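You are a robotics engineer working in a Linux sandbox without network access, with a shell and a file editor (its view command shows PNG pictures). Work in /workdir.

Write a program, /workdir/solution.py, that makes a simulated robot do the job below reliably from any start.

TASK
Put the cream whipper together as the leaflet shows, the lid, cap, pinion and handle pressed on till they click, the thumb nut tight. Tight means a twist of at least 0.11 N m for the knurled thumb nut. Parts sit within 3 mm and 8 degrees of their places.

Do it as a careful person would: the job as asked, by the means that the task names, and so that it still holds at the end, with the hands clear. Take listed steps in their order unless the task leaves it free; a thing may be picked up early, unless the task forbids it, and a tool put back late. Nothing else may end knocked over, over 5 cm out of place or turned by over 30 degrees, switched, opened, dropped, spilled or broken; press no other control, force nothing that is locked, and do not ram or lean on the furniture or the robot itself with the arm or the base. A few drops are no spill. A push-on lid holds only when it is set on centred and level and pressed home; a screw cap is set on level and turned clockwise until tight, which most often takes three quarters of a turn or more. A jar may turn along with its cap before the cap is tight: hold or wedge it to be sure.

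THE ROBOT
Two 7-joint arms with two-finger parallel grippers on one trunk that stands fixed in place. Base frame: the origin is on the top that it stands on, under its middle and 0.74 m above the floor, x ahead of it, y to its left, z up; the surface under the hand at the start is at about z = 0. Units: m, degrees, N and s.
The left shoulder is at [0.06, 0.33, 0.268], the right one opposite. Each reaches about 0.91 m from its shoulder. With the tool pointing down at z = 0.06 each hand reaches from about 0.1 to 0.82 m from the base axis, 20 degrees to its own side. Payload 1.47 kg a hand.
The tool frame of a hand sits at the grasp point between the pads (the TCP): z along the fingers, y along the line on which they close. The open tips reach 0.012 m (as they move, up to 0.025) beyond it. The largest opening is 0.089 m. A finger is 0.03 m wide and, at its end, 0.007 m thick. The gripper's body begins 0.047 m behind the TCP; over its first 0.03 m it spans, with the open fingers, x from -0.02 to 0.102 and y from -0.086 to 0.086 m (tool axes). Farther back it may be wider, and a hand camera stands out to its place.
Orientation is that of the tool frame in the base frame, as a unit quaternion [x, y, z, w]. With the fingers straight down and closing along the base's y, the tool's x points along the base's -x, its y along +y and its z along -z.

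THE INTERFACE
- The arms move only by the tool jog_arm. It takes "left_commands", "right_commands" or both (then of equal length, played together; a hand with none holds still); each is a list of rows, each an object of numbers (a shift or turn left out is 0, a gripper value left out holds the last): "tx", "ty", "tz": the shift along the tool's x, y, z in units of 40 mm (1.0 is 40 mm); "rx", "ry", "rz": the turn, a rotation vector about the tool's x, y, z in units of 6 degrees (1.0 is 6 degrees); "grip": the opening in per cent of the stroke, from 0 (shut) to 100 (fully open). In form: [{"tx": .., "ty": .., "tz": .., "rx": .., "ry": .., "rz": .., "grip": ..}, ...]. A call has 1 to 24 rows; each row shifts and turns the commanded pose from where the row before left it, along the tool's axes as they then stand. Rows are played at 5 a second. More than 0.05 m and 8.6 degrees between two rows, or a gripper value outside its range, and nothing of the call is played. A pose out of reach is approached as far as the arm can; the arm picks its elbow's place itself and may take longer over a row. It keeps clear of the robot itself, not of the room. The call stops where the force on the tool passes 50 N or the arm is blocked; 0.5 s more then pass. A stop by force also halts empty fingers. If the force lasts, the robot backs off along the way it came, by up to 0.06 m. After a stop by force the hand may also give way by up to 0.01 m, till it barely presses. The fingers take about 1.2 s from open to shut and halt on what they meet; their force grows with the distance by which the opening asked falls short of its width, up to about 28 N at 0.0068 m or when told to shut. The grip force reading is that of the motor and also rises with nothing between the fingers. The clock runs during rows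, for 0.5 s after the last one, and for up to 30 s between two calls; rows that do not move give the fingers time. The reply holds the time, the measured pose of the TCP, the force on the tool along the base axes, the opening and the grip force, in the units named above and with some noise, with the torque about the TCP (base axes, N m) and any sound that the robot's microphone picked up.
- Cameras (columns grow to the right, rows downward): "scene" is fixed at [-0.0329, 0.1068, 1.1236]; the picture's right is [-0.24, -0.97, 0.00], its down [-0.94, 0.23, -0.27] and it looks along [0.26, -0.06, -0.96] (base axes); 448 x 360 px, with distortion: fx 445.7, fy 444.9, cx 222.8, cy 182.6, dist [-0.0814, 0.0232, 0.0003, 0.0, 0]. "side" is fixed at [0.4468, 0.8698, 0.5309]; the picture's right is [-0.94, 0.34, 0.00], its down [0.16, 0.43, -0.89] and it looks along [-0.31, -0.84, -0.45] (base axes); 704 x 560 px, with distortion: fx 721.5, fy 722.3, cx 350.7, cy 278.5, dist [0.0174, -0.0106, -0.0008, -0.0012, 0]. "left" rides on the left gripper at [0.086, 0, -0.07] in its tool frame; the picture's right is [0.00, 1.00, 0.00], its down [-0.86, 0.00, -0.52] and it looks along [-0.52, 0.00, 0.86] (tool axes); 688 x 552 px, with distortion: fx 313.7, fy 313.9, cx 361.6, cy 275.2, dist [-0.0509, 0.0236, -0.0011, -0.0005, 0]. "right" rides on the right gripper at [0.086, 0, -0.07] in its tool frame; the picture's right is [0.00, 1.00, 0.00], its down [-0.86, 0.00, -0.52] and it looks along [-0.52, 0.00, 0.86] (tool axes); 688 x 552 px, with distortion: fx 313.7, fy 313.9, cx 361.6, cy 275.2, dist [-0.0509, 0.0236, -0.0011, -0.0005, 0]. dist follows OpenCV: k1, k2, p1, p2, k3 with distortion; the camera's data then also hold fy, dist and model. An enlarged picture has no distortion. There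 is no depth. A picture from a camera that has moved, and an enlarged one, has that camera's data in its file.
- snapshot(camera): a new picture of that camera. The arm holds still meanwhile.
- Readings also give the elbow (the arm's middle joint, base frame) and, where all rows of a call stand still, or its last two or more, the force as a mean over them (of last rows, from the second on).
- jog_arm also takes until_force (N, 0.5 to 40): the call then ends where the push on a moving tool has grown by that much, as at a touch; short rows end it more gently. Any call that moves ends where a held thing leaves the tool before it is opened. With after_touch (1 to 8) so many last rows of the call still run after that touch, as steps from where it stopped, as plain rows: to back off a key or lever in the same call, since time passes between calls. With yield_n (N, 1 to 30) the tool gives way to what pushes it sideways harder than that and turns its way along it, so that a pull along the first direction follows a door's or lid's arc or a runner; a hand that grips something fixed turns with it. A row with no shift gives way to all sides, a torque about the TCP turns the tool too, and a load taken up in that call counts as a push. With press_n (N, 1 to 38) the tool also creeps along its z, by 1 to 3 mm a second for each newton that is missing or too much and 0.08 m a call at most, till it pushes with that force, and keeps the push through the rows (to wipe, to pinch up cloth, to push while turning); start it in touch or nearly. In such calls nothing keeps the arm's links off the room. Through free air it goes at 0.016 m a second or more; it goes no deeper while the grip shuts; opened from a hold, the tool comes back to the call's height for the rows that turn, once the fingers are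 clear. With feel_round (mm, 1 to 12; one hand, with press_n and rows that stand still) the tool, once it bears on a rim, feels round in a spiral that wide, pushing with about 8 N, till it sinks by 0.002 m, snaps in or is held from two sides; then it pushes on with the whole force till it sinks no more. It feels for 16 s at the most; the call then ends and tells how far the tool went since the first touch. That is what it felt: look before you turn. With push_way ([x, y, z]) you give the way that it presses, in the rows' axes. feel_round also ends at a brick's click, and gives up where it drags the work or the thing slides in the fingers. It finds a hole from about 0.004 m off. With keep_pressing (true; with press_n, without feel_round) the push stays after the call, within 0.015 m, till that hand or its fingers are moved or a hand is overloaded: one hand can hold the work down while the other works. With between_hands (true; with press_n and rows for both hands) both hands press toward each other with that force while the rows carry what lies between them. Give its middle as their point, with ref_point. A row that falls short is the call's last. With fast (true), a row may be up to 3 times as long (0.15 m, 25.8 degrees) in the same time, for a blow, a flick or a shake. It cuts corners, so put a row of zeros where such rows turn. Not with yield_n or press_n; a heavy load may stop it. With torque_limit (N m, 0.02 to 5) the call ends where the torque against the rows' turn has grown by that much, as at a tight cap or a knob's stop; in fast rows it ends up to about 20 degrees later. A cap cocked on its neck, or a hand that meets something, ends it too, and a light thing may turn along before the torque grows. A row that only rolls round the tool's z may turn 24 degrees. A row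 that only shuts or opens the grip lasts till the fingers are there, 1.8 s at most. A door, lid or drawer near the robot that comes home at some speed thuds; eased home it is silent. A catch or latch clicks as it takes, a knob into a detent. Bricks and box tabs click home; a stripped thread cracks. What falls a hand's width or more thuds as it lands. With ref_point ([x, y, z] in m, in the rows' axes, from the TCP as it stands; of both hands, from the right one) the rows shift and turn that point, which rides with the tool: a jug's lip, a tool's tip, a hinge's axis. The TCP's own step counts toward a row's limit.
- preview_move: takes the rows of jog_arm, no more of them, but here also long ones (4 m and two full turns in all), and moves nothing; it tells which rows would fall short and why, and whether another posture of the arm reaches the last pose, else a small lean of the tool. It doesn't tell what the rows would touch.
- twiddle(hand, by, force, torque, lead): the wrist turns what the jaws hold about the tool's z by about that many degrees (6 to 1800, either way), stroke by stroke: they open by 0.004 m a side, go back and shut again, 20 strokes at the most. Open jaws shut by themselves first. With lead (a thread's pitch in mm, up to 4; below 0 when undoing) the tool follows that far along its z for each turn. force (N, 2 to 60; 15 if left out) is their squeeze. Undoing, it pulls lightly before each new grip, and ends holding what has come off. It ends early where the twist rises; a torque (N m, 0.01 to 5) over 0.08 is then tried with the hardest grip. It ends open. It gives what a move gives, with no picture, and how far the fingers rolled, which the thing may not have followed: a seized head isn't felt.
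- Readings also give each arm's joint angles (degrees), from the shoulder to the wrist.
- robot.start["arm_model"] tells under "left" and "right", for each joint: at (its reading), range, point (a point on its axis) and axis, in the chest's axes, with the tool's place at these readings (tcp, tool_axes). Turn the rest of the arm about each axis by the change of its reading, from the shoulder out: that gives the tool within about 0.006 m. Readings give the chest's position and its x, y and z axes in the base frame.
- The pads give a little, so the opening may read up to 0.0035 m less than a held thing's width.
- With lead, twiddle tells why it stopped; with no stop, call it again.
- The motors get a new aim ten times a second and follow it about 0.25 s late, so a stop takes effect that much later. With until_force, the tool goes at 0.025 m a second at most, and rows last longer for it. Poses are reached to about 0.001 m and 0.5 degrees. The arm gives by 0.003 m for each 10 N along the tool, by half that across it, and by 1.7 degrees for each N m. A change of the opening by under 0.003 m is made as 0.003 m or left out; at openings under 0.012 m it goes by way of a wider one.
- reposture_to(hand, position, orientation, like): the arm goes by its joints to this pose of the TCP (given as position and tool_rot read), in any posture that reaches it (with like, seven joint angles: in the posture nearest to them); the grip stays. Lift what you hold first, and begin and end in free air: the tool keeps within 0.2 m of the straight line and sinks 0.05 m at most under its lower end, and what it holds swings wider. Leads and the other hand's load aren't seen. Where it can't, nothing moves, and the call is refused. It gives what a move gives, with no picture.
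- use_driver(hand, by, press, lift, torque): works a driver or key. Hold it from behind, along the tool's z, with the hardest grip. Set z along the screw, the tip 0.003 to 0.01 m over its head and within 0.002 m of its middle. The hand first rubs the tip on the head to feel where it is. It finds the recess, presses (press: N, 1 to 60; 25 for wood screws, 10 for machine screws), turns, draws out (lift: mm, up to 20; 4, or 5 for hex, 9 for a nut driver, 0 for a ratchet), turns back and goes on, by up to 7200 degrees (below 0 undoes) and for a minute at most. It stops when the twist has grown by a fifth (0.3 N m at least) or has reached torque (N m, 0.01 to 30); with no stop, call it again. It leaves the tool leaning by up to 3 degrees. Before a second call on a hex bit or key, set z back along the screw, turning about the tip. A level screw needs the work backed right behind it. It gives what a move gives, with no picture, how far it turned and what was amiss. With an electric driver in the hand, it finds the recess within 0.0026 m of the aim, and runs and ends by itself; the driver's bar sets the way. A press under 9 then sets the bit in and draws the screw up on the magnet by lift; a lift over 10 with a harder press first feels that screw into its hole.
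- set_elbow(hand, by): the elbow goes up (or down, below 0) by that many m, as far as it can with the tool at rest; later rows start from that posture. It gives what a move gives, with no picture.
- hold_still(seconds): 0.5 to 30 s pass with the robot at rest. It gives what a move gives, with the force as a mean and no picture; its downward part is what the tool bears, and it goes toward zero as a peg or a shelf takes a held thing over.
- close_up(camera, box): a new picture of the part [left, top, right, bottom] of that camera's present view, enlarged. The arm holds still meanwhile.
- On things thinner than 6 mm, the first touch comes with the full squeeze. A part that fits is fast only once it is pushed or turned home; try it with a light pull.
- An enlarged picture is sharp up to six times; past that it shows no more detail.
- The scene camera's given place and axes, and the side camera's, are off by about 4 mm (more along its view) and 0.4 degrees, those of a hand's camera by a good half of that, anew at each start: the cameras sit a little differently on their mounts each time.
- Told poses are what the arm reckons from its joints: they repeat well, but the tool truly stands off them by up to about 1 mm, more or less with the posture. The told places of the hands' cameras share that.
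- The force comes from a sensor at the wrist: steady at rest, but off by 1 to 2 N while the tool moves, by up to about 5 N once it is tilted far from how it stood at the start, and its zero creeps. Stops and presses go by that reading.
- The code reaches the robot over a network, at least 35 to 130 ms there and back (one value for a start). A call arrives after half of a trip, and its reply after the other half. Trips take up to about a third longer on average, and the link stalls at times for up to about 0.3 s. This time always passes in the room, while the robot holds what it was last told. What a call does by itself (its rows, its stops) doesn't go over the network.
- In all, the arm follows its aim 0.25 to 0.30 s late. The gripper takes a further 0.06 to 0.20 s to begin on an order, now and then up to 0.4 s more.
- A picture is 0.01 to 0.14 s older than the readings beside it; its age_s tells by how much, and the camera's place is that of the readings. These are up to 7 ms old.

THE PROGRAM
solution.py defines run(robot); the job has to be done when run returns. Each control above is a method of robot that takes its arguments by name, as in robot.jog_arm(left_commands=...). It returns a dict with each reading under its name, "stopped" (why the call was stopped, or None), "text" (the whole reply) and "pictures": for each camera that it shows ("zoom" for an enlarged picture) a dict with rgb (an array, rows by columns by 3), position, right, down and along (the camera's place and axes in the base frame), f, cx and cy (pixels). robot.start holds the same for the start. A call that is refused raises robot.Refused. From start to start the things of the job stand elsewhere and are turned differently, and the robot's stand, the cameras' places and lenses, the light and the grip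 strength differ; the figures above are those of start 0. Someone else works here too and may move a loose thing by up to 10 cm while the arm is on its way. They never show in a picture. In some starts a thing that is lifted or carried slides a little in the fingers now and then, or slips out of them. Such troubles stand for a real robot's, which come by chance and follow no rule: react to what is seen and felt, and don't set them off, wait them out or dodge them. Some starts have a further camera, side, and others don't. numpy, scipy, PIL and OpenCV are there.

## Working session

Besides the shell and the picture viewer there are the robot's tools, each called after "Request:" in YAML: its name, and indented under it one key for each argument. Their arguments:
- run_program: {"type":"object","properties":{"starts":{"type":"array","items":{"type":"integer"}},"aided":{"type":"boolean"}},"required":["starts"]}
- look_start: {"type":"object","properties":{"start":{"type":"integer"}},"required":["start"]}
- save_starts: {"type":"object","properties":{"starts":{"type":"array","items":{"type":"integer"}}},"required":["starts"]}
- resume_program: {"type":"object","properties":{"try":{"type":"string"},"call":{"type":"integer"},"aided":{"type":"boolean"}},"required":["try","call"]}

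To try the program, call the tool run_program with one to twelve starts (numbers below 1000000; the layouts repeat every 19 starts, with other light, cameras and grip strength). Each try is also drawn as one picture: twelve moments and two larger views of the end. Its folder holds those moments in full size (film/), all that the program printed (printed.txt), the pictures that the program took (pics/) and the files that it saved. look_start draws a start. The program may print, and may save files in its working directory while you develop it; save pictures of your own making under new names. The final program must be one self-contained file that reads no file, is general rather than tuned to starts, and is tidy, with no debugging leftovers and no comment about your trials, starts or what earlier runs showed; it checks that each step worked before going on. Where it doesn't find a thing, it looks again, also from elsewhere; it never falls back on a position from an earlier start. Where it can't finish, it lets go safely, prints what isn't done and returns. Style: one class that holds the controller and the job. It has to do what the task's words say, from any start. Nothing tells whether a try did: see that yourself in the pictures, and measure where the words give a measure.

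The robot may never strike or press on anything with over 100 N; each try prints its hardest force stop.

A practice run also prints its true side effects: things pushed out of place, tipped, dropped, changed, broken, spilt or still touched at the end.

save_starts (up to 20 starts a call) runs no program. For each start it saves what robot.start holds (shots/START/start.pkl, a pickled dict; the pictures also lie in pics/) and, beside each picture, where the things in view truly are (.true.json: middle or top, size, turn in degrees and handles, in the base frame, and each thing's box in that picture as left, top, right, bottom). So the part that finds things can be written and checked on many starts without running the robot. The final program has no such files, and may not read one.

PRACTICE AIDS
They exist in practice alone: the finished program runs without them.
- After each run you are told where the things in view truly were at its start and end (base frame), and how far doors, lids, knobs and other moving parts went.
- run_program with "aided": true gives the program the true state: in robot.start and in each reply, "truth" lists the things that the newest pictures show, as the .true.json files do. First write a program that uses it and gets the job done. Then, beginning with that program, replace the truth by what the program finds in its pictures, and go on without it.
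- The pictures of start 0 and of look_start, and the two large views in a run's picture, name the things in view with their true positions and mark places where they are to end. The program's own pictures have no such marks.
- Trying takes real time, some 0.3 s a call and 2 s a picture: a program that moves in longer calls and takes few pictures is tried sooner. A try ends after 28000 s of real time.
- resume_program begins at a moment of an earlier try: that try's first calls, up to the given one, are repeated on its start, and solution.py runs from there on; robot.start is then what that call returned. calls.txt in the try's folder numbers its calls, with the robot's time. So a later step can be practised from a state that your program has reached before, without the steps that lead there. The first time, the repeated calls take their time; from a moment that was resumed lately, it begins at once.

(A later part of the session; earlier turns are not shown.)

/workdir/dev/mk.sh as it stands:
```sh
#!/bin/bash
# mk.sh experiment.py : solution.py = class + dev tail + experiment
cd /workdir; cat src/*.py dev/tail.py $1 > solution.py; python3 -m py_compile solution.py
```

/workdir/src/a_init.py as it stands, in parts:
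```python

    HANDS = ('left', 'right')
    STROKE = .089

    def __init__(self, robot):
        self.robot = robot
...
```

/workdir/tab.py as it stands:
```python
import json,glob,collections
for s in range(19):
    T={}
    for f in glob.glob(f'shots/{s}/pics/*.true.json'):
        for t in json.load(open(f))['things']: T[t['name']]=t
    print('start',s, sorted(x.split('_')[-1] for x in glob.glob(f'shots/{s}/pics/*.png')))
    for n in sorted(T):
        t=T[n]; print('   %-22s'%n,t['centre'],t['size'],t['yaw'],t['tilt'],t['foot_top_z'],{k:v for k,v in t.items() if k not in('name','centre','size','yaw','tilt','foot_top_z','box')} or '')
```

```bash
cd /workdir && cat src/g_handle.py dev/tail.py dev/e8.py dev/e10.py dev/off.py
```

```text
    # ------------------------------------------------------------------ picking up and setting down

    def by_tips(self, place, yaw, tilt, opening):
        """The tool pose with the middle of the fingertips at a place."""
        return self.tool_pose(place, yaw, tilt) @ self.pose((0, 0, -self.tip(opening)))

    def top_grasps(self, name):
        """Ways to take an upright part from straight above."""
        place, width = (np.array(value) / 1000 for value in self.GRIPS[name])
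        T = self.parts[name]
        if name == 'ring':
            tools = [T @ self.pose(yaw=a) @ self.by_tips(place, yaw, 0, width)
                     for a in range(0, 360, 15) for yaw in (90, -90)]
        else:
            yaws = {'lid': (90, -90), 'wheel': (0, 20, -20, 160, 180, 200)}.get(name, range(0, 360, 15))
            tools = [T @ self.by_tips(place, yaw, 0, width) for yaw in yaws]
        return [self.grasp(hand, name, tool, width) for hand in self.HANDS for tool in tools]

    def grasp(self, hand, name, tool, width, cost=0.0):
        back = max(self.height(name) - tool[2, 3] + .045, .05)
        return dict(hand=hand, tool=tool, width=width, opening=width + .014, back=back, cost=cost,
                    own=np.linalg.inv(tool) @ self.parts[name])

    def seat(self, name):
        parent, place, _ = self.STEPS[name]
        P = self.parts[parent]
        return self.pose(self.put(P, np.array(place) / 1000), self.yaw(P))

    def seatings(self, hand, name, own, width):
        """Ways to bring a part that lies so in the fingers to its seat."""
        yaws = {'wheel': (0,)}.get(name, range(0, 360, 15))
        return [dict(hand=hand, tool=self.seat(name) @ self.pose(yaw=yaw) @ np.linalg.inv(own), yaw=yaw,
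                     opening=width + .008, back=self.STEPS[name][2] / 1000 + .012, cost=0) for yaw in yaws]

    def pick(self, name, options):
        """Takes a part by the best of the given grasps and lifts it a little."""
        o = self.approach(options, self.obstacles([name]))
        if not o:
            raise self.Setback(f'no way to reach the {name}')
        hand = o['hand']
        if not self.measure(hand, name):
            raise self.Setback(f'the {name} is not where it was')
        T = self.parts[name] @ np.linalg.inv(o['own'])
        self.steer(hand, T @ self.pose((0, 0, .012 - o['back'])))
        if not self.steer(hand, T, step=.004, until_force=5):
            raise self.Setback(f'the fingers met something on the way to the {name}')
        self.grip(hand, 0)
        print('grip', name, self.opening(hand), o['width'], self.state[hand + '_finger_force'], self.state[hand + '_wrist_force'])
        if not -.005 < self.opening(hand) - o['width'] < .003:
            raise self.Setback(f'the fingers missed the {name}')
        self.held = hand, name, self.pose((0, (np.linalg.inv(self.tool(hand)) @ T)[1, 3] * -1, 0)) @ np.linalg.inv(self.tool(hand)) @ self.parts.pop(name)
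        self.move(hand, self.shifted(self.aims[hand], (0, 0, .025)), step=.008)
        return o

    def steer(self, hand, T, **options):
        """Moves to T, making up for how far the tool now stands off its aim sideways."""
        off = self.aims[hand][:3, 3] - self.tool(hand)[:3, 3]
        return self.move(hand, self.shifted(T, off * [1, 1, 0] * 0), **options)

    def let_go(self, opening):
        hand, name, _ = self.held
        self.parts[name], self.held = self.where(name), None
        self.grip(hand, opening)


import json, time
np.set_printoptions(precision=2, suppress=True, linewidth=200)
class Dev(Whipper):
    count = 0
    def keep(self, pic, tag='', **extra):
        self.count += 1
        name = 'k%03d_%s' % (self.count, tag)
        cv2.imwrite(name + '.png', pic['rgb'][..., ::-1])
        d = {k: v for k, v in {**pic, **extra}.items() if k != 'rgb' and isinstance(k, str)}
        json.dump(d, open(name + '.json', 'w'), default=lambda v: v.tolist())
        return name
    def from_truth(self):
        for t in self.robot.start['truth']:
            n = t['name'].split()[-1]
            if n in self.TURNED:
                self.parts[n] = self.pose([*t['centre'][:2], 0], t['yaw'])
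                if t['tilt'] > 20:
                    self.parts[n] = self.pose(t['centre'], t['yaw'], t['tilt']) @ self.pose([0, 0, -self.height(n) / 2])
            elif n == 'leaflet':
                u, v = np.meshgrid(np.linspace(-.21, .21, 22), np.linspace(0, 1, 17))
                P = self.put(self.pose([*t['centre'][:2], 0], t['yaw']), np.c_[u.ravel(), (v.ravel() - .5) * .193, v.ravel() * .265])
                self.scenery['leaflet'] = np.c_[P, np.full(len(P), .014)]
    def note(self, tag, pic, things, share):
        n, T = things[0]
        name = self.keep(pic, tag + '_' + n, things=things, share=share, others=self.in_view([n for n, _ in things]))
        line = f'{name} share {share:.2f} at {T[:3, 3] * 1000} lean {self.lean(T):.1f} yaw {self.yaw(T):.1f}'
        if tag == 'load':
            a, b = self.held[2], np.linalg.inv(pic['tool']) @ T
            line += f' own {b[:3, 3] * 1000} change {(b[:3, 3] - a[:3, 3]) * 1000} rot {np.degrees(Rotation.from_matrix(b[:3, :3] @ a[:3, :3].T).as_rotvec())}'
        print(line)
    def tell(self, hand, tag=''):
        s = self.state
        print(tag, 't', s['t'], 'pos', np.array(s[hand + '_position']) * 1000, 'F', s[hand + '_wrist_force'], 'M', s[hand + '_ft_torque'], 'w', s[hand + '_grip_width'], '|', s['stopped'], '|', [l for l in s['text'].split('\n') if not l.startswith(('left_', 'right_', 'chest', 't:'))])
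    def call(self, control, **arguments):
        try:
            reply = super().call(control, **arguments)
        except self.robot.Refused as e:
            print('REFUSED', control, {k: np.round(v, 3) if k in ('position', 'like', 'orientation') else v for k, v in arguments.items() if 'commands' not in k}, e, 'now', self.state[arguments.get('hand', 'left') + '_joint angles'])
            raise
        extra = [l for l in reply['text'].split('\n') if l and not l.startswith(('left_', 'right_', 'chest', 't:', 'left joints', 'right joints'))]
        if control not in ('snapshot', 'close_up') and (reply['stopped'] or extra): print('   >', control, reply['t'], reply['stopped'], extra)
        return reply
def bring(w, name):
    o = w.pick(name, w.top_grasps(name)); hand = o['hand']
    w.measure_load()
    s = w.approach(w.seatings(hand, name, w.held[2], o['width']))
    w.measure_load(); w.measure_whipper(hand)
    seat = w.seat(name) @ w.pose(yaw=s['yaw'])
    T = seat @ np.linalg.inv(w.held[2])
    depth = w.STEPS[name][2] / 1000
    w.move(hand, w.shifted(T, (0, 0, depth + .004)), step=.004)
    print('miss', (w.where(name)[:3, 3] - seat[:3, 3]) * 1000)
    return hand, T, seat, o
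def run(robot):
    w = Dev(robot); w.from_truth()
    w.park('left'); w.park('right')
    for h in w.HANDS: w.calibrate(h)
    for name in ('dasher', 'ring', 'lid'):
        hand, T, seat, o = bring(w, name)
        w.move(hand, w.shifted(T, (0, 0, -.002)), step=.002, until_force=4); w.tell(hand, 'touch')
        print('miss', (w.where(name)[:3, 3] - seat[:3, 3]) * 1000)
        w.keep(w.snapshot(hand), 'down')
        if name == 'lid':
            for f in (10, 20, 30):
                w.jog(hand, [{}] * 8, press_n=f); w.tell(hand, f'press {f}')
                print('miss', (w.where(name)[:3, 3] - seat[:3, 3]) * 1000)
                w.aims[hand] = w.tool(hand)
        w.let_go(o['width'] + .008); w.tell(hand, 'open')
        w.move(hand, w.shifted(w.aims[hand], (0, 0, .06)))
        pic = w.close_up(hand, [(name, seat)], .012)
        P, share = w.fit(pic, [(name, seat)], .004, [3, 3, 5, 4, 4, 5 * (name in w.PERIODS)])
        w.note('seated', pic, [(name, P)], share)
        w.parts[name] = P; w.built.append(name)
def run(robot):
    w = Dev(robot)
    w.scenery['roof'] = np.array([(x, y, .25, .017) for x in np.arange(.38, .8, .03) for y in np.arange(-.4, .5, .03)])
    w.park('left'); w.park('right')
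    p = w.snapshot('scene'); w.keep(p, 'scene', truth=w.state['truth'])
    for hand, side in (('left', 1), ('right', -1)):
        for x, y, z, yaw in ((.30, .34, .34, 0), (.27, .05 if side > 0 else .1, .34, 0)):
            o = w.approach([dict(hand=hand, tool=w.tool_pose((x, y * side, z), yaw + d, 28), opening=.089, back=0, cost=abs(d) / 30) for d in range(-30, 31, 15)])
            if not o: print('none', hand, x, y); continue
            p = w.snapshot(hand); tr = w.state['truth']; w.keep(p, 'wide', truth=tr, hand=hand)
            for t in tr:
                n = t['name'].split()[-1]
                if n in w.TURNED and abs(t['centre'][1] - y * side) < .17:
                    T = w.pose([*t['centre'][:2], 0])
                    w.keep(w.close_up(hand, [(n, T)], .03), 'zoom_' + n, truth=t, hand=hand)
# offline access to the class
import sys,glob,json,pickle,numpy as np,cv2
sys.path.insert(0,'/workdir/dev')
import vis
from scipy.spatial.transform import Rotation
np.set_printoptions(precision=2,suppress=True,linewidth=200)
ns={}
src=''.join(open(f).read() for f in sorted(glob.glob('/workdir/src/*.py')))
open('/tmp/whip.py','w').write(src)
exec(compile(src,'/tmp/whip.py','exec'),ns)
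Whipper=ns['Whipper']
W=Whipper.__new__(Whipper)
def load(n):
    p=vis.load(n)
    for k in ('eye','tool'):
        if k in p: p[k]=np.array(p[k])
    if 'eye' not in p:
        T=np.eye(4);T[:3,:3]=Rotation.from_matrix(np.c_[p['right'],p['down'],p['along']]).as_matrix();T[:3,3]=p['position'];p['eye']=T
    return p
def overlay(pic,things,others=(),scale=1,crop=False,text=''):
    im=cv2.resize(pic['rgb'][...,::-1].copy(),None,fx=scale,fy=scale,interpolation=cv2.INTER_CUBIC)
    P,t=W.outline(pic,things,others)
    if len(P):
        q,n=W.in_picture(pic,P,t); o,c=W.edge_offsets(pic,q,n,3)
        for a,oo,cc in zip(q,o,c):
            col=(0,255,0) if cc>.5 and abs(oo)<2 else (255,0,255)
            cv2.circle(im,tuple(np.round(((a+.5)*scale-.5)*16).astype(int)),14,col,-1,cv2.LINE_AA,4)
        if crop:
            a=np.maximum((q.min(0)-20)*scale,0).astype(int);b=((q.max(0)+20)*scale).astype(int); im=im[a[1]:b[1],a[0]:b[0]].copy()
    im=cv2.rotate(im,cv2.ROTATE_180)
    cv2.putText(im,text,(3,14),0,.45,(0,255,255),1)
    return im
def truth(s):
    T={}
    for f in glob.glob(f'/workdir/shots/{s%19}/pics/*.true.json'):
        for t in json.load(open(f))['things']: T[t['name'].split()[-1]]=t
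    return T
class Fake:
    Refused=Exception
    def __init__(s,n): s.start=pickle.load(open(f'/workdir/shots/{n}/start.pkl','rb'))
def world(n):
    w=Whipper(Fake(n))
    for k,t in truth(n).items():
        if k in w.TURNED and k not in ('bowl',):
            w.parts[k]=w.pose([*t['centre'][:2],0],t['yaw'])
            if t['tilt']>20: w.parts[k]=w.pose(t['centre'],t['yaw'],t['tilt'])@w.pose([0,0,-w.height(k)/2])
        elif k=='leaflet':
            u, v = np.meshgrid(np.linspace(-.21, .21, 22), np.linspace(0, 1, 17))
            P = w.put(w.pose([*t['centre'][:2], 0], t['yaw']), np.c_[u.ravel(), (v.ravel() - .5) * .193, v.ravel() * .265])
            w.scenery['leaflet'] = np.c_[P, np.full(len(P), .014)]
    return w
```

```bash
cd /workdir && python3 tab.py && ls v | head -80 && ls runs && cat dev/t_ident.py dev/mont.py dev/vis.py
```

```text
start 0 ['left.png', 'right.png', 'scene.png', 'side.png']
   black spacer           [0.206, 0.087, 0.005] [0.019, 0.019, 0.009] -172.0 0 [0.0, 0.009] 
   brass pinion           [0.156, -0.169, 0.01] [0.02, 0.02, 0.028] -134.0 90 [0.0, 0.02] 
   crank handle           [0.107, 0.043, 0.009] [0.02, 0.02, 0.051] 142.0 86 [-0.004, 0.023] 
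   crank wheel            [0.168, -0.042, 0.012] [0.069, 0.069, 0.024] -123.0 0 [0.0, 0.024] 
   knurled thumb nut      [0.439, -0.376, 0.008] [0.025, 0.025, 0.016] 3.0 0 [0.0, 0.016] 
   rubber sealing ring    [0.197, 0.333, 0.004] [0.114, 0.114, 0.008] -69.0 0 [0.0, 0.008] 
   strainer cap           [0.307, -0.278, 0.009] [0.027, 0.027, 0.017] -74.0 0 [0.0, 0.017] 
   whipper jar            [0.316, 0.116, 0.055] [0.116, 0.116, 0.109] 81.0 0 [0.0, 0.109] 
   whipper leaflet        [0.563, -0.02, 0.133] [0.42, 0.193, 0.265] -87.0 0 [0.0, 0.265] 
   whipper lid            [0.305, -0.137, 0.028] [0.112, 0.112, 0.056] 20.0 0 [0.0, 0.056] 
   wooden dasher          [0.133, 0.176, 0.062] [0.076, 0.076, 0.123] 81.0 0 [0.0, 0.123] 
start 1 ['left.png', 'right.png', 'scene.png', 'side.png']
   black spacer           [0.154, 0.082, 0.005] [0.019, 0.019, 0.009] 160.0 0 [0.0, 0.009] 
   brass pinion           [0.348, 0.24, 0.01] [0.02, 0.02, 0.028] -156.0 90 [0.0, 0.02] 
   crank handle           [0.083, 0.101, 0.009] [0.02, 0.02, 0.051] 124.0 86 [-0.004, 0.023] 
   crank wheel            [0.123, -0.014, 0.012] [0.069, 0.069, 0.024] -84.0 0 [0.0, 0.024] 
   knurled thumb nut      [0.454, 0.009, 0.008] [0.025, 0.025, 0.016] 91.0 0 [0.0, 0.016] 
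   rubber sealing ring    [0.271, 0.428, 0.004] [0.114, 0.114, 0.008] 175.0 0 [0.0, 0.008] 
   strainer cap           [0.458, -0.112, 0.009] [0.027, 0.027, 0.017] -171.0 0 [0.0, 0.017] 
   whipper jar            [0.296, 0.096, 0.055] [0.116, 0.116, 0.109] 125.0 0 [0.0, 0.109] 
   whipper leaflet        [0.608, 0.083, 0.133] [0.42, 0.193, 0.265] -93.0 0 [0.0, 0.265] 
   whipper lid            [0.308, -0.087, 0.028] [0.112, 0.112, 0.056] -165.0 0 [0.0, 0.056] 
   wooden dasher          [0.221, 0.271, 0.062] [0.076, 0.076, 0.123] -87.0 0 [0.0, 0.123] 
start 2 ['left.png', 'right.png', 'scene.png', 'side.png']
   black spacer           [0.339, 0.03, 0.005] [0.019, 0.019, 0.009] -170.0 0 [0.0, 0.009] 
   brass pinion           [0.087, 0.427, 0.01] [0.02, 0.02, 0.028] 97.0 90 [0.0, 0.02] 
   crank handle           [0.204, 0.229, 0.009] [0.02, 0.02, 0.051] -177.0 86 [-0.003, 0.021] 
   crank wheel            [0.195, -0.239, 0.012] [0.069, 0.069, 0.024] 166.0 0 [0.0, 0.024] 
   knurled thumb nut      [0.168, 0.151, 0.008] [0.025, 0.025, 0.016] 111.0 0 [0.0, 0.016] 
   rubber sealing ring    [0.27, 0.519, 0.004] [0.114, 0.114, 0.008] 100.0 0 [0.0, 0.008] 
   strainer cap           [0.118, -0.074, 0.009] [0.027, 0.027, 0.017] 126.0 0 [0.0, 0.017] 
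   whipper jar            [0.033, 0.16, 0.055] [0.116, 0.116, 0.109] 58.0 0 [0.0, 0.109] 
   whipper leaflet        [0.512, 0.164, 0.133] [0.42, 0.193, 0.265] -91.0 0 [0.0, 0.265] 
   whipper lid            [0.292, 0.125, 0.028] [0.112, 0.112, 0.056] -6.0 0 [0.0, 0.056] 
   wooden dasher          [0.223, 0.346, 0.062] [0.076, 0.076, 0.123] 103.0 0 [0.0, 0.123] 
start 3 ['left.png', 'right.png', 'scene.png', 'side.png']
   black spacer           [0.275, -0.053, 0.005] [0.019, 0.019, 0.009] -165.0 0 [0.0, 0.009] 
   brass pinion           [0.4, 0.017, 0.01] [0.02, 0.02, 0.028] 72.0 90 [0.0, 0.02] 
   crank handle           [0.198, 0.238, 0.009] [0.02, 0.02, 0.051] 117.0 86 [-0.003, 0.021] 
   crank wheel            [0.483, -0.37, 0.012] [0.069, 0.069, 0.024] 14.0 0 [0.0, 0.024] 
   knurled thumb nut      [0.47, -0.056, 0.008] [0.025, 0.025, 0.016] -47.0 0 [0.0, 0.016] 
   rubber sealing ring    [0.464, 0.404, 0.004] [0.114, 0.114, 0.008] -83.0 0 [0.0, 0.008] 
   strainer cap           [0.338, -0.399, 0.009] [0.027, 0.027, 0.017] 8.0 0 [0.0, 0.017] 
   whipper jar            [0.205, 0.067, 0.055] [0.116, 0.116, 0.109] -144.0 0 [0.0, 0.109] 
   whipper leaflet        [0.663, -0.037, 0.133] [0.42, 0.193, 0.265] -84.0 0 [0.0, 0.265] 
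   whipper lid            [0.321, -0.21, 0.028] [0.112, 0.112, 0.056] -6.0 0 [0.0, 0.056] 
   wooden dasher          [0.38, 0.193, 0.062] [0.076, 0.076, 0.123] -57.0 0 [0.0, 0.123] 
start 4 ['left.png', 'right.png', 'scene.png', 'side.png']
   black spacer           [0.214, 0.029, 0.005] [0.019, 0.019, 0.009] 105.0 0 [0.0, 0.009] 
   brass pinion           [0.149, 0.069, 0.01] [0.02, 0.02, 0.028] -133.0 90 [0.0, 0.02] 
   crank handle           [0.265, 0.154, 0.009] [0.02, 0.02, 0.051] 133.0 86 [-0.003, 0.021] 
   crank wheel            [0.279, -0.278, 0.012] [0.069, 0.069, 0.024] 28.0 0 [0.0, 0.024] 
   knurled thumb nut      [0.202, -0.034, 0.008] [0.025, 0.025, 0.016] 1.0 0 [0.0, 0.016] 
   rubber sealing ring    [0.377, 0.481, 0.004] [0.114, 0.114, 0.008] 126.0 0 [0.0, 0.008] 
   strainer cap           [0.394, -0.005, 0.009] [0.027, 0.027, 0.017] 122.0 0 [0.0, 0.017] 
   whipper jar            [0.386, 0.112, 0.055] [0.116, 0.116, 0.109] 115.0 0 [0.0, 0.109] 
   whipper leaflet        [0.631, 0.18, 0.133] [0.42, 0.193, 0.265] -97.0 0 [0.0, 0.265] 
   whipper lid            [0.38, -0.156, 0.028] [0.112, 0.112, 0.056] -3.0 0 [0.0, 0.056] 
   wooden dasher          [0.344, 0.308, 0.062] [0.076, 0.076, 0.123] -82.0 0 [0.0, 0.123] 
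start 5 ['left.png', 'right.png', 'scene.png', 'side.png']
   black spacer           [0.408, -0.014, 0.005] [0.019, 0.019, 0.009] 130.0 0 [0.0, 0.009] 
   brass pinion           [0.185, 0.062, 0.01] [0.02, 0.02, 0.028] -144.0 90 [0.0, 0.02] 
   crank handle           [0.271, 0.083, 0.009] [0.02, 0.02, 0.051] -29.0 86 [-0.003, 0.021] 
   crank wheel            [0.182, -0.241, 0.012] [0.069, 0.069, 0.024] 130.0 0 [0.0, 0.024] 
   knurled thumb nut      [0.345, 0.0, 0.008] [0.025, 0.025, 0.016] -128.0 0 [0.0, 0.016] 
   rubber sealing ring    [0.376, 0.424, 0.004] [0.114, 0.114, 0.008] 66.0 0 [0.0, 0.008] 
   strainer cap           [0.388, -0.418, 0.009] [0.027, 0.027, 0.017] -97.0 0 [0.0, 0.017] 
   whipper jar            [0.408, 0.105, 0.055] [0.116, 0.116, 0.109] 89.0 0 [0.0, 0.109] 
   whipper leaflet        [0.663, 0.041, 0.133] [0.42, 0.193, 0.265] -105.0 0 [0.0, 0.265] 
   whipper lid            [0.401, -0.249, 0.028] [0.112, 0.112, 0.056] -133.0 0 [0.0, 0.056] 
   wooden dasher          [0.388, 0.243, 0.062] [0.076, 0.076, 0.123] 53.0 0 [0.0, 0.123] 
start 6 ['left.png', 'right.png', 'scene.png', 'side.png']
   black spacer           [0.259, 0.196, 0.005] [0.019, 0.019, 0.009] 165.0 0 [0.0, 0.009] 
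   brass pinion           [0.481, 0.35, 0.01] [0.02, 0.02, 0.028] -159.0 90 [0.0, 0.02] 
   crank handle           [0.159, 0.114, 0.009] [0.02, 0.02, 0.051] -168.0 86 [-0.004, 0.023] 
   crank wheel            [0.223, -0.409, 0.012] [0.069, 0.069, 0.024] 125.0 0 [0.0, 0.024] 
   cream pancheon         [0.632, -0.46, 0.04] [0.232, 0.226, 0.079] -90.0 0 [0.0, 0.079] 
   knurled thumb nut      [0.24, -0.165, 0.008] [0.025, 0.025, 0.016] 168.0 0 [0.0, 0.016] 
   rubber sealing ring    [0.21, 0.47, 0.004] [0.114, 0.114, 0.008] -44.0 0 [0.0, 0.008] 
   strainer cap           [0.222, -0.279, 0.009] [0.027, 0.027, 0.017] -55.0 0 [0.0, 0.017] 
   whipper jar            [0.363, -0.069, 0.055] [0.116, 0.116, 0.109] -165.0 0 [0.0, 0.109] 
   whipper leaflet        [0.58, -0.043, 0.133] [0.42, 0.193, 0.265] -84.0 0 [0.0, 0.265] 
   whipper lid            [0.181, -0.011, 0.028] [0.112, 0.112, 0.056] 162.0 0 [0.0, 0.056] 
   wooden dasher          [0.35, 0.146, 0.062] [0.076, 0.076, 0.123] -98.0 0 [0.0, 0.123] 
start 7 ['left.png', 'right.png', 'scene.png', 'side.png']
   black spacer           [0.458, 0.008, 0.005] [0.019, 0.019, 0.009] -3.0 0 [0.0, 0.009] 
   brass pinion           [0.257, 0.298, 0.01] [0.02, 0.02, 0.028] -14.0 90 [0.0, 0.02] 
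   crank handle           [0.379, 0.516, 0.009] [0.02, 0.02, 0.051] 16.0 86 [-0.003, 0.021] 
   crank wheel            [0.3, -0.333, 0.012] [0.069, 0.069, 0.024] -108.0 0 [0.0, 0.024] 
   knurled thumb nut      [0.228, -0.218, 0.008] [0.025, 0.025, 0.016] -37.0 0 [0.0, 0.016] 
   rubber sealing ring    [0.439, 0.369, 0.004] [0.114, 0.114, 0.008] -76.0 0 [0.0, 0.008] 
   strainer cap           [0.398, -0.116, 0.009] [0.027, 0.027, 0.017] 158.0 0 [0.0, 0.017] 
   whipper jar            [0.238, 0.138, 0.055] [0.116, 0.116, 0.109] 66.0 0 [0.0, 0.109] 
   whipper leaflet        [0.673, 0.252, 0.133] [0.42, 0.193, 0.265] -100.0 0 [0.0, 0.265] 
   whipper lid            [0.287, -0.096, 0.028] [0.112, 0.112, 0.056] 93.0 0 [0.0, 0.056] 
   wooden dasher          [0.415, 0.139, 0.062] [0.076, 0.076, 0.123] 79.0 0 [0.0, 0.123] 
start 8 ['left.png', 'right.png', 'scene.png', 'side.png']
   black spacer           [0.492, -0.295, 0.005] [0.019, 0.019, 0.009] -62.0 0 [0.0, 0.009] 
   brass pinion           [0.225, 0.259, 0.01] [0.02, 0.02, 0.028] 97.0 90 [0.0, 0.02] 
   crank handle           [0.247, 0.155, 0.009] [0.02, 0.02, 0.051] 133.0 86 [-0.004, 0.023] 
   crank wheel            [0.367, -0.367, 0.012] [0.069, 0.069, 0.024] 160.0 0 [0.0, 0.024] 
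   knurled thumb nut      [0.208, -0.186, 0.008] [0.025, 0.025, 0.016] 2.0 0 [0.0, 0.016] 
   rubber sealing ring    [0.45, 0.383, 0.004] [0.114, 0.114, 0.008] -99.0 0 [0.0, 0.008] 
   strainer cap           [0.485, -0.028, 0.009] [0.027, 0.027, 0.017] 151.0 0 [0.0, 0.017] 
   whipper jar            [0.284, -0.006, 0.055] [0.116, 0.116, 0.109] -44.0 0 [0.0, 0.109] 
   whipper leaflet        [0.66, 0.184, 0.133] [0.42, 0.193, 0.265] -93.0 0 [0.0, 0.265] 
   whipper lid            [0.333, -0.195, 0.028] [0.112, 0.112, 0.056] -14.0 0 [0.0, 0.056] 
   wooden dasher          [0.398, 0.198, 0.062] [0.076, 0.076, 0.123] -161.0 0 [0.0, 0.123] 
start 9 ['left.png', 'right.png', 'scene.png', 'side.png']
   black spacer           [0.449, -0.089, 0.005] [0.019, 0.019, 0.009] -61.0 0 [0.0, 0.009] 
   brass pinion           [0.276, 0.058, 0.01] [0.02, 0.02, 0.028] -35.0 90 [0.0, 0.02] 
   crank handle           [0.476, 0.009, 0.009] [0.02, 0.02, 0.051] 5.0 86 [-0.003, 0.021] 
   crank wheel            [0.23, -0.412, 0.012] [0.069, 0.069, 0.024] 66.0 0 [0.0, 0.024] 
   knurled thumb nut      [0.355, -0.37, 0.008] [0.025, 0.025, 0.016] 175.0 0 [0.0, 0.016] 
   rubber sealing ring    [0.274, 0.218, 0.004] [0.114, 0.114, 0.008] 129.0 0 [0.0, 0.008] 
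   strainer cap           [0.387, -0.446, 0.009] [0.027, 0.027, 0.017] 111.0 0 [0.0, 0.017] 
   whipper jar            [0.334, -0.041, 0.055] [0.116, 0.116, 0.109] -6.0 0 [0.0, 0.109] 
   whipper leaflet        [0.647, -0.045, 0.133] [0.42, 0.193, 0.265] -86.0 0 [0.0, 0.265] 
   whipper lid            [0.336, -0.233, 0.028] [0.112, 0.112, 0.056] -35.0 0 [0.0, 0.056] 
   wooden dasher          [0.123, 0.202, 0.062] [0.076, 0.076, 0.123] 166.0 0 [0.0, 0.123] 
start 10 ['left.png', 'right.png', 'scene.png', 'side.png']
   black spacer           [0.115, -0.153, 0.005] [0.019, 0.019, 0.009] -93.0 0 [0.0, 0.009] 
   brass pinion           [0.446, 0.176, 0.01] [0.02, 0.02, 0.028] -48.0 90 [0.0, 0.02] 
   crank handle           [0.444, 0.013, 0.009] [0.02, 0.02, 0.051] 18.0 86 [-0.003, 0.021] 
   crank wheel            [0.194, -0.43, 0.012] [0.069, 0.069, 0.024] 130.0 0 [0.0, 0.024] 
   cream pancheon         [0.682, -0.56, 0.04] [0.232, 0.226, 0.079] -90.0 0 [0.0, 0.079] 
   knurled thumb nut      [0.416, -0.147, 0.008] [0.025, 0.025, 0.016] -30.0 0 [0.0, 0.016] 
   rubber sealing ring    [0.266, 0.381, 0.004] [0.114, 0.114, 0.008] -70.0 0 [0.0, 0.008] 
   strainer cap           [0.478, -0.19, 0.009] [0.027, 0.027, 0.017] 60.0 0 [0.0, 0.017] 
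   whipper jar            [0.293, -0.103, 0.055] [0.116, 0.116, 0.109] -54.0 0 [0.0, 0.109] 
   whipper leaflet        [0.671, -0.034, 0.133] [0.42, 0.193, 0.265] -92.0 0 [0.0, 0.265] 
   whipper lid            [0.467, -0.374, 0.028] [0.112, 0.112, 0.056] 140.0 0 [0.0, 0.056] 
   wooden dasher          [0.357, 0.071, 0.062] [0.076, 0.076, 0.123] 87.0 0 [0.0, 0.123] 
start 11 ['left.png', 'right.png', 'scene.png', 'side.png']
   black spacer           [0.369, 0.085, 0.005] [0.019, 0.019, 0.009] -170.0 0 [0.0, 0.009] 
   brass pinion           [0.095, -0.121, 0.01] [0.02, 0.02, 0.028] 34.0 90 [0.0, 0.02] 
   crank handle           [0.402, -0.032, 0.009] [0.02, 0.02, 0.051] -105.0 86 [-0.004, 0.023] 
   crank wheel            [0.408, -0.354, 0.012] [0.069, 0.069, 0.024] 144.0 0 [0.0, 0.024] 
   knurled thumb nut      [0.235, -0.178, 0.008] [0.025, 0.025, 0.016] -82.0 0 [0.0, 0.016] 
   rubber sealing ring    [0.227, 0.322, 0.004] [0.114, 0.114, 0.008] 72.0 0 [0.0, 0.008] 
   strainer cap           [0.281, -0.282, 0.009] [0.027, 0.027, 0.017] 177.0 0 [0.0, 0.017] 
   whipper jar            [0.127, 0.057, 0.055] [0.116, 0.116, 0.109] 170.0 0 [0.0, 0.109] 
   whipper leaflet        [0.625, -0.114, 0.133] [0.42, 0.193, 0.265] -90.0 0 [0.0, 0.265] 
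   whipper lid            [0.38, -0.192, 0.028] [0.112, 0.112, 0.056] -13.0 0 [0.0, 0.056] 
   wooden dasher          [0.302, 0.174, 0.062] [0.076, 0.076, 0.123] -94.0 0 [0.0, 0.123] 
start 12 ['left.png', 'right.png', 'scene.png', 'side.png']
   black spacer           [0.207, -0.105, 0.005] [0.019, 0.019, 0.009] -81.0 0 [0.0, 0.009] 
   brass pinion           [0.371, 0.146, 0.01] [0.02, 0.02, 0.028] 103.0 90 [0.0, 0.02] 
   crank handle           [0.425, 0.221, 0.009] [0.02, 0.02, 0.051] -142.0 86 [-0.003, 0.021] 
   crank wheel            [0.243, -0.391, 0.012] [0.069, 0.069, 0.024] -129.0 0 [0.0, 0.024] 
   knurled thumb nut      [0.443, -0.284, 0.008] [0.025, 0.025, 0.016] 180.0 0 [0.0, 0.016] 
   rubber sealing ring    [0.441, 0.337, 0.004] [0.114, 0.114, 0.008] 167.0 0 [0.0, 0.008] 
   strainer cap           [0.385, -0.184, 0.009] [0.027, 0.027, 0.017] -77.0 0 [0.0, 0.017] 
   whipper jar            [0.396, -0.001, 0.055] [0.116, 0.116, 0.109] 157.0 0 [0.0, 0.109] 
   whipper leaflet        [0.599, -0.071, 0.133] [0.42, 0.193, 0.265] -93.0 0 [0.0, 0.265] 
   whipper lid            [0.438, -0.47, 0.028] [0.112, 0.112, 0.056] 94.0 0 [0.0, 0.056] 
   wooden dasher          [0.143, 0.054, 0.062] [0.076, 0.076, 0.123] 75.0 0 [0.0, 0.123] 
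start 13 ['left.png', 'right.png', 'scene.png', 'side.png']
   black spacer           [0.421, 0.018, 0.005] [0.019, 0.019, 0.009] 18.0 0 [0.0, 0.009] 
   brass pinion           [0.312, 0.094, 0.01] [0.02, 0.02, 0.028] 141.0 90 [0.0, 0.02] 
   crank handle           [0.236, 0.115, 0.009] [0.02, 0.02, 0.051] 33.0 86 [-0.003, 0.021] 
   crank wheel            [0.256, -0.454, 0.012] [0.069, 0.069, 0.024] -152.0 0 [0.0, 0.024] 
   knurled thumb nut      [0.39, -0.365, 0.008] [0.025, 0.025, 0.016] -112.0 0 [0.0, 0.016] 
   rubber sealing ring    [0.344, 0.402, 0.004] [0.114, 0.114, 0.008] 111.0 0 [0.0, 0.008] 
   strainer cap           [0.39, -0.156, 0.009] [0.027, 0.027, 0.017] 37.0 0 [0.0, 0.017] 
   whipper jar            [0.184, -0.095, 0.055] [0.116, 0.116, 0.109] 29.0 0 [0.0, 0.109] 
   whipper leaflet        [0.668, -0.079, 0.133] [0.42, 0.193, 0.265] -73.0 0 [0.0, 0.265] 
   whipper lid            [0.394, -0.263, 0.028] [0.112, 0.112, 0.056] 10.0 0 [0.0, 0.056] 
   wooden dasher          [0.424, 0.165, 0.062] [0.076, 0.076, 0.123] 171.0 0 [0.0, 0.123] 
start 14 ['left.png', 'right.png', 'scene.png', 'side.png']
   black spacer           [0.258, -0.001, 0.005] [0.019, 0.019, 0.009] 101.0 0 [0.0, 0.009] 
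   brass pinion           [0.229, 0.062, 0.01] [0.02, 0.02, 0.028] -78.0 90 [0.0, 0.02] 
   crank handle           [0.451, 0.113, 0.009] [0.02, 0.02, 0.051] 61.0 86 [-0.003, 0.021] 
   crank wheel            [0.303, -0.423, 0.012] [0.069, 0.069, 0.024] -85.0 0 [0.0, 0.024] 
   knurled thumb nut      [0.145, 0.042, 0.008] [0.025, 0.025, 0.016] -35.0 0 [0.0, 0.016] 
   rubber sealing ring    [0.241, 0.343, 0.004] [0.114, 0.114, 0.008] 108.0 0 [0.0, 0.008] 
   strainer cap           [0.463, -0.306, 0.009] [0.027, 0.027, 0.017] -135.0 0 [0.0, 0.017] 
   whipper jar            [0.42, -0.049, 0.055] [0.116, 0.116, 0.109] -79.0 0 [0.0, 0.109] 
   whipper leaflet        [0.686, -0.014, 0.133] [0.42, 0.193, 0.265] -92.0 0 [0.0, 0.265] 
   whipper lid            [0.349, -0.216, 0.028] [0.112, 0.112, 0.056] -9.0 0 [0.0, 0.056] 
   wooden dasher          [0.508, 0.267, 0.062] [0.076, 0.076, 0.123] 59.0 0 [0.0, 0.123] 
start 15 ['left.png', 'right.png', 'scene.png', 'side.png']
   black spacer           [0.309, -0.371, 0.005] [0.019, 0.019, 0.009] -11.0 0 [0.0, 0.009] 
   brass pinion           [0.233, -0.026, 0.01] [0.02, 0.02, 0.028] 109.0 90 [0.0, 0.02] 
   crank handle           [0.19, 0.077, 0.009] [0.02, 0.02, 0.051] -63.0 86 [-0.003, 0.021] 
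   crank wheel            [0.193, -0.241, 0.012] [0.069, 0.069, 0.024] -129.0 0 [0.0, 0.024] 
   knurled thumb nut      [0.252, 0.085, 0.008] [0.025, 0.025, 0.016] -18.0 0 [0.0, 0.016] 
   rubber sealing ring    [0.362, 0.34, 0.004] [0.114, 0.114, 0.008] 57.0 0 [0.0, 0.008] 
   strainer cap           [0.237, -0.089, 0.009] [0.027, 0.027, 0.017] 155.0 0 [0.0, 0.017] 
   whipper jar            [0.363, -0.058, 0.055] [0.116, 0.116, 0.109] 164.0 0 [0.0, 0.109] 
   whipper leaflet        [0.621, -0.018, 0.133] [0.42, 0.193, 0.265] -87.0 0 [0.0, 0.265] 
   whipper lid            [0.348, -0.24, 0.028] [0.112, 0.112, 0.056] -94.0 0 [0.0, 0.056] 
   wooden dasher          [0.089, 0.127, 0.062] [0.076, 0.076, 0.123] -136.0 0 [0.0, 0.123] 
start 16 ['left.png', 'right.png', 'scene.png', 'side.png']
   black spacer           [0.397, -0.046, 0.005] [0.019, 0.019, 0.009] 88.0 0 [0.0, 0.009] 
   brass pinion           [0.184, 0.157, 0.01] [0.02, 0.02, 0.028] -87.0 90 [0.0, 0.02] 
   crank handle           [0.273, 0.045, 0.009] [0.02, 0.02, 0.051] -17.0 86 [-0.003, 0.021] 
   crank wheel            [0.118, -0.161, 0.012] [0.069, 0.069, 0.024] 44.0 0 [0.0, 0.024] 
   cream pancheon         [0.682, -0.41, 0.04] [0.232, 0.226, 0.079] -90.0 0 [0.0, 0.079] 
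   knurled thumb nut      [0.358, -0.343, 0.008] [0.025, 0.025, 0.016] 11.0 0 [0.0, 0.016] 
   rubber sealing ring    [0.377, 0.48, 0.004] [0.114, 0.114, 0.008] -129.0 0 [0.0, 0.008] 
   strainer cap           [0.299, -0.063, 0.009] [0.027, 0.027, 0.017] -174.0 0 [0.0, 0.017] 
   whipper jar            [0.135, 0.048, 0.055] [0.116, 0.116, 0.109] -18.0 0 [0.0, 0.109] 
   whipper leaflet        [0.687, 0.098, 0.133] [0.42, 0.193, 0.265] -82.0 0 [0.0, 0.265] 
   whipper lid            [0.393, -0.201, 0.028] [0.112, 0.112, 0.056] -155.0 0 [0.0, 0.056] 
   wooden dasher          [0.45, 0.206, 0.062] [0.076, 0.076, 0.123] -40.0 0 [0.0, 0.123] 
start 17 ['left.png', 'right.png', 'scene.png', 'side.png']
   black spacer           [0.3, -0.327, 0.005] [0.019, 0.019, 0.009] -80.0 0 [0.0, 0.009] 
   brass pinion           [0.37, 0.281, 0.01] [0.02, 0.02, 0.028] 55.0 90 [0.0, 0.02] 
   crank handle           [0.224, 0.274, 0.009] [0.02, 0.02, 0.051] 43.0 86 [-0.003, 0.021] 
   crank wheel            [0.433, -0.404, 0.012] [0.069, 0.069, 0.024] 104.0 0 [0.0, 0.024] 
   cream pancheon         [0.632, -0.51, 0.04] [0.232, 0.226, 0.079] -90.0 0 [0.0, 0.079] 
   knurled thumb nut      [0.085, -0.036, 0.008] [0.025, 0.025, 0.016] -149.0 0 [0.0, 0.016] 
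   rubber sealing ring    [0.35, 0.449, 0.004] [0.114, 0.114, 0.008] -148.0 0 [0.0, 0.008] 
   strainer cap           [0.241, -0.424, 0.009] [0.027, 0.027, 0.017] -45.0 0 [0.0, 0.017] 
   whipper jar            [0.212, 0.094, 0.055] [0.116, 0.116, 0.109] -136.0 0 [0.0, 0.109] 
   whipper leaflet        [0.584, -0.009, 0.133] [0.42, 0.193, 0.265] -90.0 0 [0.0, 0.265] 
   whipper lid            [0.304, -0.137, 0.028] [0.112, 0.112, 0.056] -128.0 0 [0.0, 0.056] 
   wooden dasher          [0.381, 0.166, 0.062] [0.076, 0.076, 0.123] 153.0 0 [0.0, 0.123] 
start 18 ['left.png', 'right.png', 'scene.png', 'side.png']
   black spacer           [0.482, 0.214, 0.005] [0.019, 0.019, 0.009] -125.0 0 [0.0, 0.009] 
   brass pinion           [0.104, 0.183, 0.01] [0.02, 0.02, 0.028] -11.0 90 [0.0, 0.02] 
   crank handle           [0.243, 0.535, 0.009] [0.02, 0.02, 0.051] 130.0 86 [-0.003, 0.021] 
   crank wheel            [0.18, -0.289, 0.012] [0.069, 0.069, 0.024] -180.0 0 [0.0, 0.024] 
   knurled thumb nut      [0.155, -0.045, 0.008] [0.025, 0.025, 0.016] 153.0 0 [0.0, 0.016] 
   rubber sealing ring    [0.324, 0.412, 0.004] [0.114, 0.114, 0.008] -159.0 0 [0.0, 0.008] 
   strainer cap           [0.473, 0.081, 0.009] [0.027, 0.027, 0.017] -89.0 0 [0.0, 0.017] 
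   whipper jar            [0.313, 0.062, 0.055] [0.116, 0.116, 0.109] -1.0 0 [0.0, 0.109] 
   whipper leaflet        [0.642, 0.224, 0.133] [0.42, 0.193, 0.265] -91.0 0 [0.0, 0.265] 
   whipper lid            [0.455, -0.05, 0.028] [0.112, 0.112, 0.056] 8.0 0 [0.0, 0.056] 
   wooden dasher          [0.241, 0.198, 0.062] [0.076, 0.076, 0.123] -131.0 0 [0.0, 0.123] 
a.png
b.png
c.png
scenesA.png
scenesB.png
002_start0
003_start0
004_start8
005_start8
006_start8
007_start8
008_start1
009_start1
010_start1
011_start1
012_start1
013_start0
014_start19
014_start20
014_start21
014_start22
014_start23
014_start24
014_start25
014_start26
014_start27
014_start28
from off import *
import time,collections
from multiprocessing import Pool
def one(s):
    out=[]
    w=Whipper(Fake(s%19)); tr=truth(s); log=[]
    w.note=lambda tag,pic,th,share,col=0: log.append((th[0][0],round(w.lean(th[0][1])),share,col,th[0][1]))
    for f in sorted(glob.glob(f'runs/014_start{s}/k*.png')):
        p=load(f)
        if 'wide' in f:
            wide=p; clear=w.uncovered(p); tones=w.against_table(p,clear); continue
        if 'zoom' not in f: continue
        n=f.split('_')[-1][:-4]; c=np.array([*p['truth']['centre'][:2],0])
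        sp=[x for x in w.patches(wide,tones,clear,n) if np.linalg.norm(x[2]-c)<.04]
        if not sp: out.append((n,f,None)); continue
        log.clear(); t0=time.time()
        sc,m,T=w.identify(p,wide,tones,w.SMALL if n in w.SMALL else [n],sp[0][2])
        sco=sorted([(round(float(sh*min(1,.6+co)*(1 if l==w.RESTS.get(a,(0,))[0] else .85)),2),a,l) for a,l,sh,co,_ in log if sh*min(1,.6+co)*(1 if l==w.RESTS.get(a,(0,))[0] else .85)>=0])[::-1]
        out.append((n,f,m,sco[:2],np.linalg.norm(w.middle(m,T)[:2]-c[:2])*1e3,(w.yaw(T)-p['truth']['yaw']+180)%360-180,time.time()-t0,sp[0][0],np.linalg.norm(sp[0][2]-c)*1e3))
    return out
cv2.setNumThreads(1)
R=sum(Pool(2).map(one,range(19,29)),[])
for n in W.LOOKS:
    r=[x for x in R if x[0]==n]; ok=[x for x in r if x[2]]
    if not ok: continue
    print(n,len(r),'nospot',[x[1][14:22] for x in r if not x[2]],'scores',np.sort([x[3][0][0] for x in ok]),'err',np.max([x[4] for x in ok]).round(1),'spoterr',np.max([x[8] for x in ok]).round(),'t',np.mean([x[6] for x in ok]).round(1))
    if n in W.SMALL: print('    second',sorted([x[3][1] for x in ok])[-4:])
    for x in ok:
        if x[2]!=n or x[4]>6 or x[3][0][2]!={'pinion':90,'handle':86}.get(n,0) or n in('lid','wheel') and abs(x[5])>3: print('   BAD',x)
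import sys,cv2,numpy as np
# usage: mont.py out cols scale rot files...
out,cols,sc,rot=sys.argv[1],int(sys.argv[2]),float(sys.argv[3]),int(sys.argv[4])
ims=[]
for f in sys.argv[5:]:
    i=cv2.imread(f)
    if rot: i=cv2.rotate(i,cv2.ROTATE_180)
    i=cv2.resize(i,None,fx=sc,fy=sc,interpolation=cv2.INTER_AREA if sc<1 else cv2.INTER_CUBIC)
    cv2.putText(i,'/'.join(f.split('/')[-2:])[-34:-4],(3,12),0,0.4,(0,255,255),1)
    ims.append(i)
H=max(i.shape[0] for i in ims);W=max(i.shape[1] for i in ims)
M=np.zeros((H*((len(ims)+cols-1)//cols),W*cols,3),np.uint8)
for k,i in enumerate(ims): M[k//cols*H:k//cols*H+i.shape[0],k%cols*W:k%cols*W+i.shape[1]]=i
cv2.imwrite(out,M)
import numpy as np, cv2, json
def load(name):
    name=name[:-4] if name.endswith('.png') else name
    d=json.load(open(name+'.json'))
    for k in ('position','right','down','along','dist'):
        if k in d: d[k]=np.array(d[k],float)
    d['rgb']=cv2.imread(name+'.png')[...,::-1].copy()
    return d
def project(pic,P):
    d=np.asarray(P,float)-pic['position']
    z=d@pic['along']; x=d@pic['right']/z; y=d@pic['down']/z
    k=pic.get('dist',np.zeros(5)); r2=x*x+y*y; s=1+k[0]*r2+k[1]*r2*r2
    xd=x*s+2*k[2]*x*y+k[3]*(r2+2*x*x); yd=y*s+k[2]*(r2+2*y*y)+2*k[3]*x*y
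    return np.stack([pic['f']*xd+pic['cx'],pic.get('fy',pic['f'])*yd+pic['cy']],-1)
def plane(pic,O,U,V,ur,vr,s,grid=5):
    """ur, vr in mm; s px per mm; V up"""
    u=np.arange(ur[0],ur[1],1/s); v=np.arange(vr[1],vr[0],-1/s)
    P=np.array(O)+u[None,:,None]*1e-3*np.array(U)+v[:,None,None]*1e-3*np.array(V)
    q=project(pic,P).astype(np.float32)
    im=cv2.remap(pic['rgb'][...,::-1].copy(),q[...,0],q[...,1],cv2.INTER_CUBIC)
    if grid:
        ov=im.copy()
        for a in range(int(np.ceil(ur[0]/grid))*grid,int(ur[1]),grid):
            x=int(round((a-ur[0])*s)); cv2.line(ov,(x,0),(x,im.shape[0]),(255,255,0),1); 
            if a%(2*grid)==0: cv2.putText(im,str(a),(x+1,10),0,0.35,(0,255,255),1)
        for a in range(int(np.ceil(vr[0]/grid))*grid,int(vr[1]),grid):
            y=int(round((vr[1]-a)*s)); cv2.line(ov,(0,y),(im.shape[1],y),(255,255,0),1)
            if a%(2*grid)==0: cv2.putText(im,str(a),(0,y-1),0,0.35,(0,255,255),1)
        im=cv2.addWeighted(im,0.8,ov,0.2,0)
    return im
def side(pic,c,R,z0,z1,s,grid=5):
    d=np.array([c[0],c[1],0])-pic['position']; d[2]=0; d/=np.linalg.norm(d)
    return plane(pic,[c[0],c[1],0],[d[1],-d[0],0],[0,0,1],(-R,R),(z0,z1),s,grid)
def mont(ims,cols):
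    H=max(i.shape[0] for i in ims);W=max(i.shape[1] for i in ims)
    M=np.zeros((H*((len(ims)+cols-1)//cols),W*cols,3),np.uint8)
    for k,i in enumerate(ims): M[k//cols*H:k//cols*H+i.shape[0],k%cols*W:k%cols*W+i.shape[1]]=i
    return M
```

View /workdir/start0/pics/000_side.png

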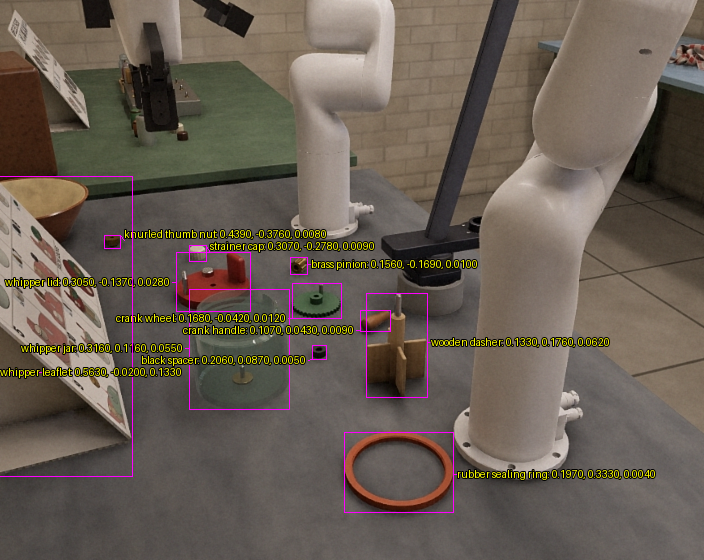

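```bash
cd /workdir && sed -i "s/w = Dev(robot); w.from_truth()/w = Dev(robot); w.from_truth(); w.built = ['jar']/" dev/e8.py && sed -i 's/def note(self, tag, pic, things, share):/def note(self, tag, pic, things, share, colour=None):/' dev/tail.py && python3 - <<'E'
import re
s=open('src/a_init.py').read()
s=s.replace("""
    HANDS = ('left', 'right')
    STROKE = .089
""","",1)
open('src/a_init.py','w').write(s)
E
head -8 src/a_init.py; dev/mk.sh dev/e8.py
```

```text
    def __init__(self, robot):
        self.robot = robot
        self.state = dict(robot.start)
        self.arms, self.lenses, self.mounts, self.corrections, self.aims = {}, {}, {}, {}, {}
        for hand in self.HANDS:
            arm = {key: np.array(value, float) for key, value in robot.start['arm_model'][hand].items()}
            arm['point'] += robot.start['chest position']
```

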